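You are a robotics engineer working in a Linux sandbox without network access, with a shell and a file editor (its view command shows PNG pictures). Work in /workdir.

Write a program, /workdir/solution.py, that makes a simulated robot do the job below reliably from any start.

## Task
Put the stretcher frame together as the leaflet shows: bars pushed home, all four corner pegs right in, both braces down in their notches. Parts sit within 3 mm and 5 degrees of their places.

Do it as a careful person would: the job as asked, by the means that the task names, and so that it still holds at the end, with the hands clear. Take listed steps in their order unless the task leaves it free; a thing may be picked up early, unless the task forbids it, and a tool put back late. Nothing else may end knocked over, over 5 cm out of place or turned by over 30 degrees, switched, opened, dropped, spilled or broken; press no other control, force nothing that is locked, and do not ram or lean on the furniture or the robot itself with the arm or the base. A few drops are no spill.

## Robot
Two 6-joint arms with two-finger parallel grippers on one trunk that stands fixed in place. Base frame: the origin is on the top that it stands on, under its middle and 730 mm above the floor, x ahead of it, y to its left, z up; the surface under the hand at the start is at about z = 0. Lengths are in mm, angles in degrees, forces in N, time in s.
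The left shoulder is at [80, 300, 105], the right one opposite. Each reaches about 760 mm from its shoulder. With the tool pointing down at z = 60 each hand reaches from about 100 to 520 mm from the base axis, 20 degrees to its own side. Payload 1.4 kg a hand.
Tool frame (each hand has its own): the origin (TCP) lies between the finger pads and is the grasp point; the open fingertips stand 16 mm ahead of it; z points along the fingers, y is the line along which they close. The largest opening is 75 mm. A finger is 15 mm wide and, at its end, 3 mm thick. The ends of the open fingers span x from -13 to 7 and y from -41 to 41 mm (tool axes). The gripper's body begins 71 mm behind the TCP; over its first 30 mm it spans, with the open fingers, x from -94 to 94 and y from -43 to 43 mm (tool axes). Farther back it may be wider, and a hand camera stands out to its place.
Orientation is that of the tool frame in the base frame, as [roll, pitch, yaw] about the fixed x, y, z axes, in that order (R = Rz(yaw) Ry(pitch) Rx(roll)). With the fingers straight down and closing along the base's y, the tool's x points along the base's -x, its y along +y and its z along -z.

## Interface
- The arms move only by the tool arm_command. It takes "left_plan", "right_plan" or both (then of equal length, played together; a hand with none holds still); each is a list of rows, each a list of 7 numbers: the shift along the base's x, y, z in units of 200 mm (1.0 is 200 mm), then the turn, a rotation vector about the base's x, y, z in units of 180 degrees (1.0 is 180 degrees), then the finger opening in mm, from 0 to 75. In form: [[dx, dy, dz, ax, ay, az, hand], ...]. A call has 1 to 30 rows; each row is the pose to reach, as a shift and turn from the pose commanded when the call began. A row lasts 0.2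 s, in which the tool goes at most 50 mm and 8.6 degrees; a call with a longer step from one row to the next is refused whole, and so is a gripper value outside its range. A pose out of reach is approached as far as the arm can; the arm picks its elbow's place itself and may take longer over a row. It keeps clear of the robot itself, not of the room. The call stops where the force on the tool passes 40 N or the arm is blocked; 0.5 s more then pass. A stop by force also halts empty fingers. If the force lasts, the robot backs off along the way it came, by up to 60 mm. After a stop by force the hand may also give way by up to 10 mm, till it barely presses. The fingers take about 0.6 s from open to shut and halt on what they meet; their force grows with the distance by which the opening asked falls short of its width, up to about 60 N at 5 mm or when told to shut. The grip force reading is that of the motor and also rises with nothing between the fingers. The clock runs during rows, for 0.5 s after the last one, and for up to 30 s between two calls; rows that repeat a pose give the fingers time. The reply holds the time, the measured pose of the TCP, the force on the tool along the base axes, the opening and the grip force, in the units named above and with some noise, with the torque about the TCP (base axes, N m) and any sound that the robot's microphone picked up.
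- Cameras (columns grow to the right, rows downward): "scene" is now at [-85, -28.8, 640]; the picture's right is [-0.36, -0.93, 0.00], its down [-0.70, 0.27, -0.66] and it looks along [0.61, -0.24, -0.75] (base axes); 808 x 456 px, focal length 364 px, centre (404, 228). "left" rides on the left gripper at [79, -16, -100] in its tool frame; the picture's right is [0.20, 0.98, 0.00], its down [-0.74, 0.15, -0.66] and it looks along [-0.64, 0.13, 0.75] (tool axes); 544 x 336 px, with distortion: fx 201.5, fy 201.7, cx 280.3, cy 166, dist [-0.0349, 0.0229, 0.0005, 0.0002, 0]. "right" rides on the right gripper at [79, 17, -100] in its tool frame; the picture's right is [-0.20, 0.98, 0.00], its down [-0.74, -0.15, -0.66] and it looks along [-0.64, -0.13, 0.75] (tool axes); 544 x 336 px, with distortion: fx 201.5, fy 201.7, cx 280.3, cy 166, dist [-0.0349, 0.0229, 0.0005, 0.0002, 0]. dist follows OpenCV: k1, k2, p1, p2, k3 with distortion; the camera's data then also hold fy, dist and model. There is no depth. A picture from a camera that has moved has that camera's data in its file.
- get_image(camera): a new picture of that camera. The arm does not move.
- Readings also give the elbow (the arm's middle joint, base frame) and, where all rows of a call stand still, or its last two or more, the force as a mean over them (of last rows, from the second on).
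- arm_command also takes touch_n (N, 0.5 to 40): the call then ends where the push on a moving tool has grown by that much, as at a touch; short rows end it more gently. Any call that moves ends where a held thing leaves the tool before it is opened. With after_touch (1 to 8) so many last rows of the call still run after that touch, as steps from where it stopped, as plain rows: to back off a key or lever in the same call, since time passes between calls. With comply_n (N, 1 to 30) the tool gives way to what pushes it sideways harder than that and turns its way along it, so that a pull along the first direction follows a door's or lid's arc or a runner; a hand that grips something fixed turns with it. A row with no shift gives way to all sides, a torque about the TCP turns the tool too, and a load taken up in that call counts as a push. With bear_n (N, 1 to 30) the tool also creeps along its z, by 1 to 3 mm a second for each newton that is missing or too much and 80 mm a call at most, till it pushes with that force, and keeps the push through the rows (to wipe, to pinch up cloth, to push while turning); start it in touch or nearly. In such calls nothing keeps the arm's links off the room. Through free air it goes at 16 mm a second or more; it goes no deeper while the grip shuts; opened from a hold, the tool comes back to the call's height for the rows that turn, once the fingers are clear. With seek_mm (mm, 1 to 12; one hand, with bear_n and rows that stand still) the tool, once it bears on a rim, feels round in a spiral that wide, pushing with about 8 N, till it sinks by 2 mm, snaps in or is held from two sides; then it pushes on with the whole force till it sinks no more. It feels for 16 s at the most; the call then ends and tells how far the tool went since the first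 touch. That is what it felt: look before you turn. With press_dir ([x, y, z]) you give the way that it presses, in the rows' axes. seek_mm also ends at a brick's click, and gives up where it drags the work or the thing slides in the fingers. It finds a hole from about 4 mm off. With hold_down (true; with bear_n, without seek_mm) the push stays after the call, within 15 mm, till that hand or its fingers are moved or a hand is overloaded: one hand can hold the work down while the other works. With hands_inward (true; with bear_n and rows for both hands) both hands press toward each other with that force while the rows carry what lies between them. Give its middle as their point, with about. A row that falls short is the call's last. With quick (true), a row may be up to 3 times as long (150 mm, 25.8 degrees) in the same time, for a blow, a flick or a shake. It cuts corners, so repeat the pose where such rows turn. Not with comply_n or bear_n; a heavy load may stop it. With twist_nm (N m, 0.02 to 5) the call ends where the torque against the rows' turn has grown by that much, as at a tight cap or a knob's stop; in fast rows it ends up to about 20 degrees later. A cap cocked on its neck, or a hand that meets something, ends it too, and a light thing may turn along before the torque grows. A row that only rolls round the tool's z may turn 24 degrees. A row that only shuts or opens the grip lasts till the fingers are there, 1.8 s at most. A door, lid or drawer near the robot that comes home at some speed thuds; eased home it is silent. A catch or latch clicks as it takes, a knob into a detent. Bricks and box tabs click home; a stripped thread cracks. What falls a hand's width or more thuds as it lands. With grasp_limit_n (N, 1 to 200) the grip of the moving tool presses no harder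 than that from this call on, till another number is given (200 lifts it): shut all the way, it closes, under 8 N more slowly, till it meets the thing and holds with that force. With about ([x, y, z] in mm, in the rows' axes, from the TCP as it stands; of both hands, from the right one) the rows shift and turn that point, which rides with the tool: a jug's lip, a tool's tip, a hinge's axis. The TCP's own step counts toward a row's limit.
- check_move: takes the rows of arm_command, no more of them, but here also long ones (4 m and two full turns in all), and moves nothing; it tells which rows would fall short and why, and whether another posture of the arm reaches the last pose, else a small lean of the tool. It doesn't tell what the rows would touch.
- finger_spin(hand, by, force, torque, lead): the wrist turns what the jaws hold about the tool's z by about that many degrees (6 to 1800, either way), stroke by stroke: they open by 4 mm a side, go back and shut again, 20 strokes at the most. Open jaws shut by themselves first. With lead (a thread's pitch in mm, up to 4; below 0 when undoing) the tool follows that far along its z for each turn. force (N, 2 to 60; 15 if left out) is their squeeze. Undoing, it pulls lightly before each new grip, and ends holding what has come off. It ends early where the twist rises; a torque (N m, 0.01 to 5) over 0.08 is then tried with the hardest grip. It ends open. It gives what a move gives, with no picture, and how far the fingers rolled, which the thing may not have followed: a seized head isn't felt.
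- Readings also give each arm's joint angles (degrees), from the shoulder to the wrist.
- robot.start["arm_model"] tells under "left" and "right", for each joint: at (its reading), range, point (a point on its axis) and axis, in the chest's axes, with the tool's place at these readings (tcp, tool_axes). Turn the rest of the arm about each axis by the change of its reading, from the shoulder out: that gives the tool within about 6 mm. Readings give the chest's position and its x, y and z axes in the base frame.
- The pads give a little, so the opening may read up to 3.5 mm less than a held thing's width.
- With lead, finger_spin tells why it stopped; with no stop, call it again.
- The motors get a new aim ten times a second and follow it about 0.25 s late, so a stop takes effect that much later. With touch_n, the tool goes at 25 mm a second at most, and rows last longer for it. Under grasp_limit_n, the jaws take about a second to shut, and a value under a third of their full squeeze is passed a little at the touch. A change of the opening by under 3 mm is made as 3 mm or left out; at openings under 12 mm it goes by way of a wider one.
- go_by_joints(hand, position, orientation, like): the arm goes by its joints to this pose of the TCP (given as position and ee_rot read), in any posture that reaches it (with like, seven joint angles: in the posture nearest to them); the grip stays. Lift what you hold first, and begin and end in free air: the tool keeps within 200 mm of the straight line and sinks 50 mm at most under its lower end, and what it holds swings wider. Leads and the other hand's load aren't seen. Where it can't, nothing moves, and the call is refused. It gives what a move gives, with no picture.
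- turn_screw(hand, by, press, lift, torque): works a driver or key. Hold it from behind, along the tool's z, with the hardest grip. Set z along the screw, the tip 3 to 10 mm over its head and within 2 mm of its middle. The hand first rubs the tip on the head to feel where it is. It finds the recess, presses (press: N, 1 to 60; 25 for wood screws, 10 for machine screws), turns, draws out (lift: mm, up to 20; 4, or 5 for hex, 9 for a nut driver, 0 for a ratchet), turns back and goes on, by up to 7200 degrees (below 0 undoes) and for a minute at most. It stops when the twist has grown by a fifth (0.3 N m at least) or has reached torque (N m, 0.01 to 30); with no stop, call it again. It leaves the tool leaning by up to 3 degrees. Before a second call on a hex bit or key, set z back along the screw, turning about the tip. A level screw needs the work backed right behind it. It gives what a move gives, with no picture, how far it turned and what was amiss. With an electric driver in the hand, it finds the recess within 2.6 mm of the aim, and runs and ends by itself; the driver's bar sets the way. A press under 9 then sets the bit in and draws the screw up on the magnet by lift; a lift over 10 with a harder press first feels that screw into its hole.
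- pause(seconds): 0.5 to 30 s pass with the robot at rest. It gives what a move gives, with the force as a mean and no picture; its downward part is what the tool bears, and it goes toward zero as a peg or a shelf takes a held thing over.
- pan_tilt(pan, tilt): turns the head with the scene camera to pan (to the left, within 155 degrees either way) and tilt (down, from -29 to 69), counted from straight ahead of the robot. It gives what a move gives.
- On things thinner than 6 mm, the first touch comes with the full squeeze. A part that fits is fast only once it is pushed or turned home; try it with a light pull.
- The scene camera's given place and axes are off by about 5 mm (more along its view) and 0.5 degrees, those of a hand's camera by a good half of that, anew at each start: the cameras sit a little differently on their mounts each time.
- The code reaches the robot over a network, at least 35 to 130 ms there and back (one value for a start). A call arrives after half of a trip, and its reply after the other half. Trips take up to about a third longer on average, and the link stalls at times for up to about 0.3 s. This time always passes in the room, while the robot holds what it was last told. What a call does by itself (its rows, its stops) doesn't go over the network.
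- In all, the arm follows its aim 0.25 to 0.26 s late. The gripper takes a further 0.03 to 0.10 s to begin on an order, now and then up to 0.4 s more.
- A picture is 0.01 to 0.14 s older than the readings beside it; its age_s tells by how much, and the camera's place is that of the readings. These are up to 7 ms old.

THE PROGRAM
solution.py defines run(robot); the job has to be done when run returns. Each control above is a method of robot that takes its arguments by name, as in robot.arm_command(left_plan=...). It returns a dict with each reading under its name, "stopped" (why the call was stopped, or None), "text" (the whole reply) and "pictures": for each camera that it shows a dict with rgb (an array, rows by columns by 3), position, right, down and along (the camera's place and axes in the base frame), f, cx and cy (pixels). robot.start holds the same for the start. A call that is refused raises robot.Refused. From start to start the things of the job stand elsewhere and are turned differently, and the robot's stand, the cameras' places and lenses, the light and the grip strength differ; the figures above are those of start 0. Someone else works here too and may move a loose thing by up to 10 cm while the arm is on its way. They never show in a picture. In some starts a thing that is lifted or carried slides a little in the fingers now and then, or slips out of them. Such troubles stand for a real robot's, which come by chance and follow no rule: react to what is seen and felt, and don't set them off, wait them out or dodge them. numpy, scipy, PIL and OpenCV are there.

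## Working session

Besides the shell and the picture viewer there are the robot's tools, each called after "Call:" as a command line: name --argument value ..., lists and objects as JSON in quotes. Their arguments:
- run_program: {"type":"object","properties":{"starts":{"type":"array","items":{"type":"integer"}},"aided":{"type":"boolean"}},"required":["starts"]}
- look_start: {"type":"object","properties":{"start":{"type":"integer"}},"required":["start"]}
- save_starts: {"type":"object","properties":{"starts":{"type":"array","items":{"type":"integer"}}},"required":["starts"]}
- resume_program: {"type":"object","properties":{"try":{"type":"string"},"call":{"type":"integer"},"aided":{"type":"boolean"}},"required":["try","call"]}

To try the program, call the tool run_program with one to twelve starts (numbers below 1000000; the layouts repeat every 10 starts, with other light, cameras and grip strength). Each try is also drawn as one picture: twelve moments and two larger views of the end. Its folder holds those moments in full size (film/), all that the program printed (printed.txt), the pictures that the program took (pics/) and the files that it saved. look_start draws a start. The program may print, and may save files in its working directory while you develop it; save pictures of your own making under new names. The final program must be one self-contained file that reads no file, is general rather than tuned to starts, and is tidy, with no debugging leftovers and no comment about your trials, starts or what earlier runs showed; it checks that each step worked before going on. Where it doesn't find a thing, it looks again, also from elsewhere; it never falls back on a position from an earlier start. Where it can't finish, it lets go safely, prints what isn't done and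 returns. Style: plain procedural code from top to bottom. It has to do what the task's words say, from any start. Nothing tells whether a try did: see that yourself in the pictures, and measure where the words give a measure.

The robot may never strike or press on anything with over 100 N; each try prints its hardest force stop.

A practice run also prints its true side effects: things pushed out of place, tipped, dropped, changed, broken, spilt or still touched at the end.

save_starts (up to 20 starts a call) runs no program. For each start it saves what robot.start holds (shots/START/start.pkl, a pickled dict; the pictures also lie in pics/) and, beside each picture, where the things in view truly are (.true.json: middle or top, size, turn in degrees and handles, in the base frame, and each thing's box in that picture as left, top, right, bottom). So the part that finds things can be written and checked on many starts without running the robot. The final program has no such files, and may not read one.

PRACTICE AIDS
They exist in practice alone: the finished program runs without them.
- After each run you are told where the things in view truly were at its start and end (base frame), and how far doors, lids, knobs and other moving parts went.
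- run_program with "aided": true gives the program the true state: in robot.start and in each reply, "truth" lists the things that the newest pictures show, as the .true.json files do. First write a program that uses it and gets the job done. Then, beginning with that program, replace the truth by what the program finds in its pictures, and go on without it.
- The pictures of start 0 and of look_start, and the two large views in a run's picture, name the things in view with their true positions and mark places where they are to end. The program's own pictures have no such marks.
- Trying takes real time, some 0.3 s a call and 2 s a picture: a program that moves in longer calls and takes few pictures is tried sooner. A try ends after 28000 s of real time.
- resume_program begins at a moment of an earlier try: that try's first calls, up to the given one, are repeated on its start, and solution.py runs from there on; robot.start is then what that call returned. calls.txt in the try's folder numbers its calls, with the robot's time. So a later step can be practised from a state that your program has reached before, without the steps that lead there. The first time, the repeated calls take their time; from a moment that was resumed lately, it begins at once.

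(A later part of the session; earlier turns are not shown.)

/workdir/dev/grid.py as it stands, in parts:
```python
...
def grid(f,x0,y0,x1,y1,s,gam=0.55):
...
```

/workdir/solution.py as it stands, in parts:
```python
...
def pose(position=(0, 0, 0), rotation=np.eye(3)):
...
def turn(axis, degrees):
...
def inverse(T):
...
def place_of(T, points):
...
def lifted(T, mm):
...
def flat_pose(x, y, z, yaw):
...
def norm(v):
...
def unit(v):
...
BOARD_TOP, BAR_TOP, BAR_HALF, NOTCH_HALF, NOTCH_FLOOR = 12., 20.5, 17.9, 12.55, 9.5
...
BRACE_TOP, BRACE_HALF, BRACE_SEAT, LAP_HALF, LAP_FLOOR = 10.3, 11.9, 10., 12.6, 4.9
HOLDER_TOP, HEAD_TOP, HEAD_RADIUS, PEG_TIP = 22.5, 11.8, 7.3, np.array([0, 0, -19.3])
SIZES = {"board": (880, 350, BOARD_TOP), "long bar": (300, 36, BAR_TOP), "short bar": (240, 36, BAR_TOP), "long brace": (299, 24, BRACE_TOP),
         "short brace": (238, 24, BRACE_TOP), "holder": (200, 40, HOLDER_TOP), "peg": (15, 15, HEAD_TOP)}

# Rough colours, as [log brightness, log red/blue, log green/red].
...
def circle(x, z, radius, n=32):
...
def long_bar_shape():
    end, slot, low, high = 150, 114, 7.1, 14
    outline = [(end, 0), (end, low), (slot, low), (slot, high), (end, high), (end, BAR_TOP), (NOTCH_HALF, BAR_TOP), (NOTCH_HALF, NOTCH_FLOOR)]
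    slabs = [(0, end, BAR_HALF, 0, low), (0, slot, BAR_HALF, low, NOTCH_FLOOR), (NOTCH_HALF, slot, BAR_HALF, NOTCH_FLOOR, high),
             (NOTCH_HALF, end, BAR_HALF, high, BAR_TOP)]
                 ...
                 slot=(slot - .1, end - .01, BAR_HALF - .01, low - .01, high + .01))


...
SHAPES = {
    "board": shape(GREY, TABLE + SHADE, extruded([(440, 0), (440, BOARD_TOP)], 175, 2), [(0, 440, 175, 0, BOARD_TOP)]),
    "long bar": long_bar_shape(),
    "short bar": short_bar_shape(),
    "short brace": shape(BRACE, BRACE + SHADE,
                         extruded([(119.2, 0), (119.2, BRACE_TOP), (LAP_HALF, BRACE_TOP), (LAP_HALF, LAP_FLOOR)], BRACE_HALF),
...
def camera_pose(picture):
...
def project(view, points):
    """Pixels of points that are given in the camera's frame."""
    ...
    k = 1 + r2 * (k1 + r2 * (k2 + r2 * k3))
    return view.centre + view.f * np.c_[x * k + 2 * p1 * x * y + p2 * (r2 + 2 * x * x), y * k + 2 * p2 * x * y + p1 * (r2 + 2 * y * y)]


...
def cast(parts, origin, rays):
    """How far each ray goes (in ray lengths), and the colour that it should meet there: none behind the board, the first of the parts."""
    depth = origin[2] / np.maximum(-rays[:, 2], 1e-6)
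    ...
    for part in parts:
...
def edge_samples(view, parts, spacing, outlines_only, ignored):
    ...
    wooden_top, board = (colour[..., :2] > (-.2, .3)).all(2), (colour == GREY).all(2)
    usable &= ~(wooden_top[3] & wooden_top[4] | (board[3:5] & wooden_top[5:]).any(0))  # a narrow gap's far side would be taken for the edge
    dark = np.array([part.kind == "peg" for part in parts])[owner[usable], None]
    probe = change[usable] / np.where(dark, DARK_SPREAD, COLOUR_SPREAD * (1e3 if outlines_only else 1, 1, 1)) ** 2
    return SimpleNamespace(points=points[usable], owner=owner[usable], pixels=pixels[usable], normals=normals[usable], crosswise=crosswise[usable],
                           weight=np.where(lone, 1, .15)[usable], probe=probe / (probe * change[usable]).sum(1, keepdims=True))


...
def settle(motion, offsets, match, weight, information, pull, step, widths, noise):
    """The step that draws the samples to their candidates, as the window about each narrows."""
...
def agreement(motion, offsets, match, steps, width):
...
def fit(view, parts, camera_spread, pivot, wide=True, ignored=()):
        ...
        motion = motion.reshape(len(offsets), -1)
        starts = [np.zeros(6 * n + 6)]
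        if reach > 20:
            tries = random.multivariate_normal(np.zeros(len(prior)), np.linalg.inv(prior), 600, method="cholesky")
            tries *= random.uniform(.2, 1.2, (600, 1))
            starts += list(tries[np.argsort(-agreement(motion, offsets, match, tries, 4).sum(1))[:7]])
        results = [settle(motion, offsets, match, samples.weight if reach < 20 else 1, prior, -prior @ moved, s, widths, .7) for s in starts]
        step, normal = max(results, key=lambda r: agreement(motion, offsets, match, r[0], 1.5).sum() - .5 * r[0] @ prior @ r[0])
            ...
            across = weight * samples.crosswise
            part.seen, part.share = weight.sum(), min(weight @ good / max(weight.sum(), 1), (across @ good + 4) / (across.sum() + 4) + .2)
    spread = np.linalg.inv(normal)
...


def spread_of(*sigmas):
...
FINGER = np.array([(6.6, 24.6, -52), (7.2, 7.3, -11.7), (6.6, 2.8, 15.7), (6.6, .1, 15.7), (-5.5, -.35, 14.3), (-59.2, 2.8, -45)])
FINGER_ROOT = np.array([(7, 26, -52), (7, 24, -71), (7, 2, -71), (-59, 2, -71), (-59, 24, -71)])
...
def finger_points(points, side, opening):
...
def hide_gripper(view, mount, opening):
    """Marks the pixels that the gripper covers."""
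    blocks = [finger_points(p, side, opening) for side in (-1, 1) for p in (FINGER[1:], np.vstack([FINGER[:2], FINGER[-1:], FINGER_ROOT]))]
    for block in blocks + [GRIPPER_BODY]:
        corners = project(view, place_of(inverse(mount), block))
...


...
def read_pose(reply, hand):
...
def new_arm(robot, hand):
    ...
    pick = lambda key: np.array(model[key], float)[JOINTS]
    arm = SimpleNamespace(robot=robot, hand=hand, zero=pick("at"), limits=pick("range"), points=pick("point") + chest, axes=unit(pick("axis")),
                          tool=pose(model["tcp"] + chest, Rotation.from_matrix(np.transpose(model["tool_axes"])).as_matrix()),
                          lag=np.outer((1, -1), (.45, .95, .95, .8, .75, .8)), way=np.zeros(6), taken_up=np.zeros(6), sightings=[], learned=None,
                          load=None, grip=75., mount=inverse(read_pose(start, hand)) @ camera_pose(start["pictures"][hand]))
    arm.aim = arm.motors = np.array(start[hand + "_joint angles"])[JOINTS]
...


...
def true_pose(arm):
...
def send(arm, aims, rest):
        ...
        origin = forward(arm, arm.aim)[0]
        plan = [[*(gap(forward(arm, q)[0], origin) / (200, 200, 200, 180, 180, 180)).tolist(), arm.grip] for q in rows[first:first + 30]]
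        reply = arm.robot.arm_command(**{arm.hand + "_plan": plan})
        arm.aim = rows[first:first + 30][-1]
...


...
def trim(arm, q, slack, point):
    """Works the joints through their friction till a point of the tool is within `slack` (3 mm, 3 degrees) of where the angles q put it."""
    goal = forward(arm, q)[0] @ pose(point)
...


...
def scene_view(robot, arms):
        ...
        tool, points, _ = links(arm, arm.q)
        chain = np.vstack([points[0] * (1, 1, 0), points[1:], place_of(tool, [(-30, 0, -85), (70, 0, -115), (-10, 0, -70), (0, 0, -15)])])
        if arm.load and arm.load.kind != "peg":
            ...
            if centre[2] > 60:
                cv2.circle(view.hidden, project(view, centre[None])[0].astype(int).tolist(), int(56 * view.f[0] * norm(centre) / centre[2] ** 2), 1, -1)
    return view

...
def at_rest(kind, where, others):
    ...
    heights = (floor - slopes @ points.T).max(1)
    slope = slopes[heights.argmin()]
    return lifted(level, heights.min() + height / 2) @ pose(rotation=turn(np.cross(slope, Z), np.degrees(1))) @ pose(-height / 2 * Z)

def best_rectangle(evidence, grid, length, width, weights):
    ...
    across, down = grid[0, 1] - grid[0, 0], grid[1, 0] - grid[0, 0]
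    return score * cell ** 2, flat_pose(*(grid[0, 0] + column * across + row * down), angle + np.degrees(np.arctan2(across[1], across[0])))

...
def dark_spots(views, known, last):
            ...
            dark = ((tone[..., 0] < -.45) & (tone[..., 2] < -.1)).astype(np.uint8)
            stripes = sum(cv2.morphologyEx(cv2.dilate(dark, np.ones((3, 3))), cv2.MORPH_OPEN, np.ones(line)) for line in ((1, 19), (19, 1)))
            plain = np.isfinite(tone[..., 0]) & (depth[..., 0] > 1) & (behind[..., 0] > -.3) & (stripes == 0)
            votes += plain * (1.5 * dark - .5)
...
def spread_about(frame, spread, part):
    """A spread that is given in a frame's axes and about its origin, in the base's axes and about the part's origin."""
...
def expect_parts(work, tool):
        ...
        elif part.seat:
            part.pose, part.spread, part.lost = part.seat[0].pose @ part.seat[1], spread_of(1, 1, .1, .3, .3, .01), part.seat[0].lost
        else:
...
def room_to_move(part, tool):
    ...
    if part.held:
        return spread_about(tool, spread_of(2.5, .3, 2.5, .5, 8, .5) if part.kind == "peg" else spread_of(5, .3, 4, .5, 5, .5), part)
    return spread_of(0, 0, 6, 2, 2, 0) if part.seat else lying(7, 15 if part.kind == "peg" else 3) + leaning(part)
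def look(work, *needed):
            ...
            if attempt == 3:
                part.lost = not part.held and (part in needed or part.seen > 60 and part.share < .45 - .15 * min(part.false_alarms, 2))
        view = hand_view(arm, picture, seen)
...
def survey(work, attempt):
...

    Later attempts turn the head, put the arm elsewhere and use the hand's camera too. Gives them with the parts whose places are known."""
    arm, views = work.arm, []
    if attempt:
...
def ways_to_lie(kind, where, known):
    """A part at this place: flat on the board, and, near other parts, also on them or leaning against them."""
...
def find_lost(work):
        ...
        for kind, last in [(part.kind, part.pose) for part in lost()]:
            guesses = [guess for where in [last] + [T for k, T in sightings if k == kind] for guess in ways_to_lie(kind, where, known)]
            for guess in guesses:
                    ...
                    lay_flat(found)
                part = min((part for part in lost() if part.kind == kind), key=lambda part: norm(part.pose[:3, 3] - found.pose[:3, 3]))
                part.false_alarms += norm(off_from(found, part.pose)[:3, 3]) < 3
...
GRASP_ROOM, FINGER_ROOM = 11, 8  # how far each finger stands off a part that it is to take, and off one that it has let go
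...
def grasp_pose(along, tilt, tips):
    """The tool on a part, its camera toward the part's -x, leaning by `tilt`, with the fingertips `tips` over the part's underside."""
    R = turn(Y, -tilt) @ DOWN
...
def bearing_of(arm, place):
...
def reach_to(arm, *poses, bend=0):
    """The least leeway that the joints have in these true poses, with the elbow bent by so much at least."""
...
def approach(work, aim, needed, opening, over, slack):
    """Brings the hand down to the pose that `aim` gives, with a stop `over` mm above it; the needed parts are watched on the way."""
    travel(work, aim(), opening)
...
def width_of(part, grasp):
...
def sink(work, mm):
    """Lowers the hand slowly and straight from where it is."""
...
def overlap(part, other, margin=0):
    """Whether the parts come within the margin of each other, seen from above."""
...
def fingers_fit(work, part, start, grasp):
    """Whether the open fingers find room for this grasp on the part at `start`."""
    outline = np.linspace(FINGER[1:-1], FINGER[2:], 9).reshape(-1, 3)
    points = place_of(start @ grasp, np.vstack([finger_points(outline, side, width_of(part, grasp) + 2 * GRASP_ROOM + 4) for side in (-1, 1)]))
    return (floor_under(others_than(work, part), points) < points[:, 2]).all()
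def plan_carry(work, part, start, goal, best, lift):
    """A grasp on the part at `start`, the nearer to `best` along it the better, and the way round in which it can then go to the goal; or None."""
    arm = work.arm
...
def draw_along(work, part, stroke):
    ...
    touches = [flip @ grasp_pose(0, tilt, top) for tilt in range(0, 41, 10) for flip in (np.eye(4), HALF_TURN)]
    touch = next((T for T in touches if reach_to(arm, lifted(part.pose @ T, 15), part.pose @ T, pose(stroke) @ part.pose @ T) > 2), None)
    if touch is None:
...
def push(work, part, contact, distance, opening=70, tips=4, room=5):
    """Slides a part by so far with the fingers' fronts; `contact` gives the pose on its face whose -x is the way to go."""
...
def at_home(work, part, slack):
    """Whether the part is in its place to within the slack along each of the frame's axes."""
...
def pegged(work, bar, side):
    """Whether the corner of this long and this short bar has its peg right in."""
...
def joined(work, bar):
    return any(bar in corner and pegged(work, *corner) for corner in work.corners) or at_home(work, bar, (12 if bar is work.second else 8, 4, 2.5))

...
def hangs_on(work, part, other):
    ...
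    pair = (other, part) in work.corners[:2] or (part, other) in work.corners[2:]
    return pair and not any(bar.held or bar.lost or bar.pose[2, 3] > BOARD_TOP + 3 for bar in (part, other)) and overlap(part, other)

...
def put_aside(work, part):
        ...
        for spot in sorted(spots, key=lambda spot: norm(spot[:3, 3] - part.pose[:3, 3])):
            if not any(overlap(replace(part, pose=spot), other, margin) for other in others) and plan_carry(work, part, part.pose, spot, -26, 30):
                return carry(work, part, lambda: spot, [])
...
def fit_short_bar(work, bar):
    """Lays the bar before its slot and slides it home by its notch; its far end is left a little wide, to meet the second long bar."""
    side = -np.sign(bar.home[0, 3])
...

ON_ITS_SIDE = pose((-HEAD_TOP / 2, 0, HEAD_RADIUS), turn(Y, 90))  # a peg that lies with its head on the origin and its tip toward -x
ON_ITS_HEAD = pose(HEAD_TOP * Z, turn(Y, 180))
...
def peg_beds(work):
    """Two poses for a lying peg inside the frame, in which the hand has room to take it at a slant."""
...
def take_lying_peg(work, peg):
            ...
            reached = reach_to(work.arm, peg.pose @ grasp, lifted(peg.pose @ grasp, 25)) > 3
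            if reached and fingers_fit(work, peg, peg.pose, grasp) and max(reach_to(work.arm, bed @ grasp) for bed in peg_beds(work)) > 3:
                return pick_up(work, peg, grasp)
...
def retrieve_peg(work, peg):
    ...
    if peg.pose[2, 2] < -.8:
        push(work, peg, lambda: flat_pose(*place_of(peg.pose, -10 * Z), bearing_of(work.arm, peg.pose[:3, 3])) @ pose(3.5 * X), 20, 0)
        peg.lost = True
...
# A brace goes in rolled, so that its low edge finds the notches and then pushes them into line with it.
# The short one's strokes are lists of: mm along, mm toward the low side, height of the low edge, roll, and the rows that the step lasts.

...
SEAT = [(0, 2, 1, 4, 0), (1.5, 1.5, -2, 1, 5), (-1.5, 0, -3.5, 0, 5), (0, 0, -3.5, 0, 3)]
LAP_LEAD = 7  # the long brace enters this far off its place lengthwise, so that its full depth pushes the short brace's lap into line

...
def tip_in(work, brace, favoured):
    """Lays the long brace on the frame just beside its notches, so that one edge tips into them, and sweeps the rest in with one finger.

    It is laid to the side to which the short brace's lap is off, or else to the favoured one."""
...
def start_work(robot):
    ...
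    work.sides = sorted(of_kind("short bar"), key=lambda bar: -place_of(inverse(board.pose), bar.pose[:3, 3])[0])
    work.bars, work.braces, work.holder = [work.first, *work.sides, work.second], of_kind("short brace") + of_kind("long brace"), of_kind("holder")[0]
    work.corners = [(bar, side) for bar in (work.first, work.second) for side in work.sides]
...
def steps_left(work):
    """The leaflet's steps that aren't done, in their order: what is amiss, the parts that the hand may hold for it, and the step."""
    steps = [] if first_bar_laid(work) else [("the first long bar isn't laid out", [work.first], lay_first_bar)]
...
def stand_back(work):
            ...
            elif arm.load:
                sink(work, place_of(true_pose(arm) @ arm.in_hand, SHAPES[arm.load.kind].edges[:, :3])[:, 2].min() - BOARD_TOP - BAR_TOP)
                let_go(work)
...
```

```bash
cd /workdir; cp solution.py tmp/before_wrap.py; python3 - <<'EOF'
import glob
files=sorted(glob.glob('src/*.py'))
def sub(a,b):
    hits=[f for f in files if a in open(f).read()]
    assert len(hits)==1,(a,hits)
    s=open(hits[0]).read(); assert s.count(a)==1,a; open(hits[0],'w').write(s.replace(a,b))
sub('''SIZES = {"board": (880, 350, BOARD_TOP), "long bar": (300, 36, BAR_TOP), "short bar": (240, 36, BAR_TOP), "long brace": (299, 24, BRACE_TOP),
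         "short brace": (238, 24, BRACE_TOP), "holder": (200, 40, HOLDER_TOP), "peg": (15, 15, HEAD_TOP)}''',
'''SIZES = {"board": (880, 350, BOARD_TOP), "long bar": (300, 36, BAR_TOP), "short bar": (240, 36, BAR_TOP),
         "long brace": (299, 24, BRACE_TOP), "short brace": (238, 24, BRACE_TOP), "holder": (200, 40, HOLDER_TOP),
         "peg": (15, 15, HEAD_TOP)}''')
sub('(end, high), (end, BAR_TOP), (NOTCH_HALF, BAR_TOP), (NOTCH_HALF, NOTCH_FLOOR)]','(end, high), (end, BAR_TOP),\n               (NOTCH_HALF, BAR_TOP), (NOTCH_HALF, NOTCH_FLOOR)]')
sub('p2 * (r2 + 2 * x * x), y * k','p2 * (r2 + 2 * x * x),\n                                        y * k')
sub('"""How far each ray goes (in ray lengths), and the colour that it should meet there: none behind the board, the first of the parts."""',
    '"""How far each ray goes (in ray lengths), and the colour that it should meet there: none behind the board (parts[0])."""')
sub('''    usable &= ~(wooden_top[3] & wooden_top[4] | (board[3:5] & wooden_top[5:]).any(0))  # a narrow gap's far side would be taken for the edge''',
'''    # The far side of a narrow gap would be taken for the edge.
    usable &= ~(wooden_top[3] & wooden_top[4] | (board[3:5] & wooden_top[5:]).any(0))''')
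sub('''normals=normals[usable], crosswise=crosswise[usable],
                           weight=np.where(lone, 1, .15)[usable], probe=''','''normals=normals[usable],
                           crosswise=crosswise[usable], weight=np.where(lone, 1, .15)[usable],
                           probe=''')
sub('''        results = [settle(motion, offsets, match, samples.weight if reach < 20 else 1, prior, -prior @ moved, s, widths, .7) for s in starts]''',
'''        results = [settle(motion, offsets, match, samples.weight if reach < 20 else 1, prior, -prior @ moved, guess, widths, .7)
                   for guess in guesses]''')
sub('starts = [np.zeros(6 * n + 6)]','guesses = [np.zeros(6 * n + 6)]')
sub('''            tries = random.multivariate_normal(np.zeros(len(prior)), np.linalg.inv(prior), 600, method="cholesky")
            tries *= random.uniform(.2, 1.2, (600, 1))
            starts += list(tries[np.argsort(-agreement(motion, offsets, match, tries, 4).sum(1))[:7]])''',
'''            draws = random.multivariate_normal(np.zeros(len(prior)), np.linalg.inv(prior), 600, method="cholesky")
            draws *= random.uniform(.2, 1.2, (600, 1))
            guesses += list(draws[np.argsort(-agreement(motion, offsets, match, draws, 4).sum(1))[:7]])''')
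sub('''            part.seen, part.share = weight.sum(), min(weight @ good''','''            part.seen = weight.sum()
            part.share = min(weight @ good''')
sub('''    blocks = [finger_points(p, side, opening) for side in (-1, 1) for p in (FINGER[1:], np.vstack([FINGER[:2], FINGER[-1:], FINGER_ROOT]))]''',
'''    blocks = [finger_points(p, side, opening)
              for side in (-1, 1) for p in (FINGER[1:], np.vstack([FINGER[:2], FINGER[-1:], FINGER_ROOT]))]''')
sub('''    arm = SimpleNamespace(robot=robot, hand=hand, zero=pick("at"), limits=pick("range"), points=pick("point") + chest, axes=unit(pick("axis")),
                          tool=pose(model["tcp"] + chest, Rotation.from_matrix(np.transpose(model["tool_axes"])).as_matrix()),
                          lag=np.outer((1, -1), (.45, .95, .95, .8, .75, .8)), way=np.zeros(6), taken_up=np.zeros(6), sightings=[], learned=None,
                          load=None, grip=75., mount=inverse(read_pose(start, hand)) @ camera_pose(start["pictures"][hand]))''',
'''    arm = SimpleNamespace(robot=robot, hand=hand, load=None, grip=75., sightings=[], learned=None,
                          zero=pick("at"), limits=pick("range"), points=pick("point") + chest, axes=unit(pick("axis")),
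                          tool=pose(model["tcp"] + chest, Rotation.from_matrix(np.transpose(model["tool_axes"])).as_matrix()),
                          lag=np.outer((1, -1), (.45, .95, .95, .8, .75, .8)), way=np.zeros(6), taken_up=np.zeros(6),
                          mount=inverse(read_pose(start, hand)) @ camera_pose(start["pictures"][hand]))''')
sub('''.tolist(), arm.grip] for q in rows[first:first + 30]]''','''.tolist(), arm.grip]
                for q in rows[first:first + 30]]''')
sub('"""Works the joints through their friction till a point of the tool is within `slack` (3 mm, 3 degrees) of where the angles q put it."""',
    '"""Works the joints through their friction till a point of the tool is where the angles q put it, within `slack` each way."""')
sub('''        chain = np.vstack([points[0] * (1, 1, 0), points[1:], place_of(tool, [(-30, 0, -85), (70, 0, -115), (-10, 0, -70), (0, 0, -15)])])''',
'''        gripper = place_of(tool, [(-30, 0, -85), (70, 0, -115), (-10, 0, -70), (0, 0, -15)])
        chain = np.vstack([points[0] * (1, 1, 0), points[1:], gripper])''')
sub('''                cv2.circle(view.hidden, project(view, centre[None])[0].astype(int).tolist(), int(56 * view.f[0] * norm(centre) / centre[2] ** 2), 1, -1)''',
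'''                radius = int(56 * view.f[0] * norm(centre) / centre[2] ** 2)
                cv2.circle(view.hidden, project(view, centre[None])[0].astype(int).tolist(), radius, 1, -1)''')
sub('''    slope = slopes[heights.argmin()]
    return lifted(level, heights.min() + height / 2) @ pose(rotation=turn(np.cross(slope, Z), np.degrees(1))) @ pose(-height / 2 * Z)''',
'''    lean = turn(np.cross(slopes[heights.argmin()], Z), np.degrees(1))
    return lifted(level, heights.min() + height / 2) @ pose(rotation=lean) @ pose(-height / 2 * Z)''')
sub('''    return score * cell ** 2, flat_pose(*(grid[0, 0] + column * across + row * down), angle + np.degrees(np.arctan2(across[1], across[0])))''',
'''    yaw = angle + np.degrees(np.arctan2(across[1], across[0]))
    return score * cell ** 2, flat_pose(*(grid[0, 0] + column * across + row * down), yaw)''')
sub('''np.ones(line)) for line in ((1, 19), (19, 1)))''','''np.ones(line))
                          for line in ((1, 19), (19, 1)))''')
sub('''            part.pose, part.spread, part.lost = part.seat[0].pose @ part.seat[1], spread_of(1, 1, .1, .3, .3, .01), part.seat[0].lost''',
'''            host, where = part.seat
            part.pose, part.spread, part.lost = host.pose @ where, spread_of(1, 1, .1, .3, .3, .01), host.lost''')
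sub('''        return spread_about(tool, spread_of(2.5, .3, 2.5, .5, 8, .5) if part.kind == "peg" else spread_of(5, .3, 4, .5, 5, .5), part)''',
'''        slip = spread_of(2.5, .3, 2.5, .5, 8, .5) if part.kind == "peg" else spread_of(5, .3, 4, .5, 5, .5)
        return spread_about(tool, slip, part)''')
sub('''                part.lost = not part.held and (part in needed or part.seen > 60 and part.share < .45 - .15 * min(part.false_alarms, 2))''',
'''                plainly_gone = part.seen > 60 and part.share < .45 - .15 * min(part.false_alarms, 2)
                part.lost = not part.held and (part in needed or plainly_gone)''')
sub('''    Later attempts turn the head, put the arm elsewhere and use the hand's camera too. Gives them with the parts whose places are known."""''',
'''    Later attempts turn the head, put the arm elsewhere and use the hand's camera too.
    Gives the pictures and the parts whose places are known."""''')
sub('''            guesses = [guess for where in [last] + [T for k, T in sightings if k == kind] for guess in ways_to_lie(kind, where, known)]''',
'''            places = [last] + [T for k, T in sightings if k == kind]
            guesses = [guess for where in places for guess in ways_to_lie(kind, where, known)]''')
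sub('''                part = min((part for part in lost() if part.kind == kind), key=lambda part: norm(part.pose[:3, 3] - found.pose[:3, 3]))''',
'''                alike = [part for part in lost() if part.kind == kind]
                part = min(alike, key=lambda part: norm(part.pose[:3, 3] - found.pose[:3, 3]))''')
sub('''"""The tool on a part, its camera toward the part's -x, leaning by `tilt`, with the fingertips `tips` over the part's underside."""''',
    '''"""The tool on a part, its camera toward the part's -x, leaning by `tilt`, the fingertips `tips` over the part's underside."""''')
sub('''"""Brings the hand down to the pose that `aim` gives, with a stop `over` mm above it; the needed parts are watched on the way."""''',
    '''"""Brings the hand down to the pose that `aim` gives, with a stop `over` mm above it, watching the needed parts on the way."""''')
sub('''    points = place_of(start @ grasp, np.vstack([finger_points(outline, side, width_of(part, grasp) + 2 * GRASP_ROOM + 4) for side in (-1, 1)]))''',
'''    opening = width_of(part, grasp) + 2 * GRASP_ROOM + 4
    points = place_of(start @ grasp, np.vstack([finger_points(outline, side, opening) for side in (-1, 1)]))''')
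sub('''"""A grasp on the part at `start`, the nearer to `best` along it the better, and the way round in which it can then go to the goal; or None."""''',
    '''"""A grasp on the part at `start`, near `best` along it, and the way round in which it can then go to the goal; or None."""''')
sub('''    touch = next((T for T in touches if reach_to(arm, lifted(part.pose @ T, 15), part.pose @ T, pose(stroke) @ part.pose @ T) > 2), None)''',
'''    reached = lambda tool: reach_to(arm, lifted(tool, 15), tool, pose(stroke) @ tool) > 2
    touch = next((T for T in touches if reached(part.pose @ T)), None)''')
sub('''    return any(bar in corner and pegged(work, *corner) for corner in work.corners) or at_home(work, bar, (12 if bar is work.second else 8, 4, 2.5))''',
'''    slack = (12 if bar is work.second else 8, 4, 2.5)
    return any(bar in corner and pegged(work, *corner) for corner in work.corners) or at_home(work, bar, slack)''')
sub('''    return pair and not any(bar.held or bar.lost or bar.pose[2, 3] > BOARD_TOP + 3 for bar in (part, other)) and overlap(part, other)''',
'''    on_board = not any(bar.held or bar.lost or bar.pose[2, 3] > BOARD_TOP + 3 for bar in (part, other))
    return pair and on_board and overlap(part, other)''')
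sub('''            if not any(overlap(replace(part, pose=spot), other, margin) for other in others) and plan_carry(work, part, part.pose, spot, -26, 30):''',
'''            free = not any(overlap(replace(part, pose=spot), other, margin) for other in others)
            if free and plan_carry(work, part, part.pose, spot, -26, 30):''')
sub('''"""Lays the bar before its slot and slides it home by its notch; its far end is left a little wide, to meet the second long bar."""''',
    '''"""Lays the bar before its slot and slides it home by its notch; its far end is left a little wide, for the second long bar."""''')
sub('''ON_ITS_SIDE = pose((-HEAD_TOP / 2, 0, HEAD_RADIUS), turn(Y, 90))  # a peg that lies with its head on the origin and its tip toward -x''',
'''ON_ITS_SIDE = pose((-HEAD_TOP / 2, 0, HEAD_RADIUS), turn(Y, 90))  # with its head on the origin and its tip toward -x''')
sub('''            if reached and fingers_fit(work, peg, peg.pose, grasp) and max(reach_to(work.arm, bed @ grasp) for bed in peg_beds(work)) > 3:''',
'''            bedded = max(reach_to(work.arm, bed @ grasp) for bed in peg_beds(work)) > 3
            if reached and bedded and fingers_fit(work, peg, peg.pose, grasp):''')
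sub('''        push(work, peg, lambda: flat_pose(*place_of(peg.pose, -10 * Z), bearing_of(work.arm, peg.pose[:3, 3])) @ pose(3.5 * X), 20, 0)''',
'''        shank = lambda: flat_pose(*place_of(peg.pose, -10 * Z), bearing_of(work.arm, peg.pose[:3, 3])) @ pose(3.5 * X)
        push(work, peg, shank, 20, 0)''')
sub('''# The short one's strokes are lists of: mm along, mm toward the low side, height of the low edge, roll, and the rows that the step lasts.''',
'''# Each step of the short one's strokes gives: mm along, mm toward the low side, height of the low edge, roll, and the rows it lasts.''')
sub('''LAP_LEAD = 7  # the long brace enters this far off its place lengthwise, so that its full depth pushes the short brace's lap into line''',
'''LAP_LEAD = 7  # the long brace enters this far off lengthwise, so that its full depth pushes the short brace's lap into line''')
sub('''    """Lays the long brace on the frame just beside its notches, so that one edge tips into them, and sweeps the rest in with one finger.
''','''    """Lays the long brace just beside its notches, so that one edge tips into them, and sweeps the rest in with one finger.
''')
sub('''    work.bars, work.braces, work.holder = [work.first, *work.sides, work.second], of_kind("short brace") + of_kind("long brace"), of_kind("holder")[0]''',
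'''    work.bars = [work.first, *work.sides, work.second]
    work.braces, work.holder = of_kind("short brace") + of_kind("long brace"), of_kind("holder")[0]''')
sub('''"""The leaflet's steps that aren't done, in their order: what is amiss, the parts that the hand may hold for it, and the step."""''',
    '''"""The leaflet's steps that aren't done, in order: what is amiss, what the hand may hold for it, the step and its parts."""''')
sub('''                sink(work, place_of(true_pose(arm) @ arm.in_hand, SHAPES[arm.load.kind].edges[:, :3])[:, 2].min() - BOARD_TOP - BAR_TOP)''',
'''                lowest = place_of(true_pose(arm) @ arm.in_hand, SHAPES[arm.load.kind].edges[:, :3])[:, 2].min()
                sink(work, lowest - BOARD_TOP - BAR_TOP)''')
EOF
./mkfinal; python3 dev/lint.py; awk 'length>132{print NR": "$0}' solution.py; ./mk e4
```

```text
1984 solution.py
unused global run
default unused true_up most_skew
longest [(132, 1720), (132, 1627), (132, 1448), (132, 1316), (131, 1480), (131, 948), (131, 832), (131, 346), (131, 337), (131, 178), (131, 164), (131, 117), (130, 1908), (130, 1380), (130, 1138), (130, 1122), (130, 1056), (130, 408), (130, 4), (129, 1269), (129, 1193), (129, 944), (129, 656), (128, 1520), (128, 1154)]
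```

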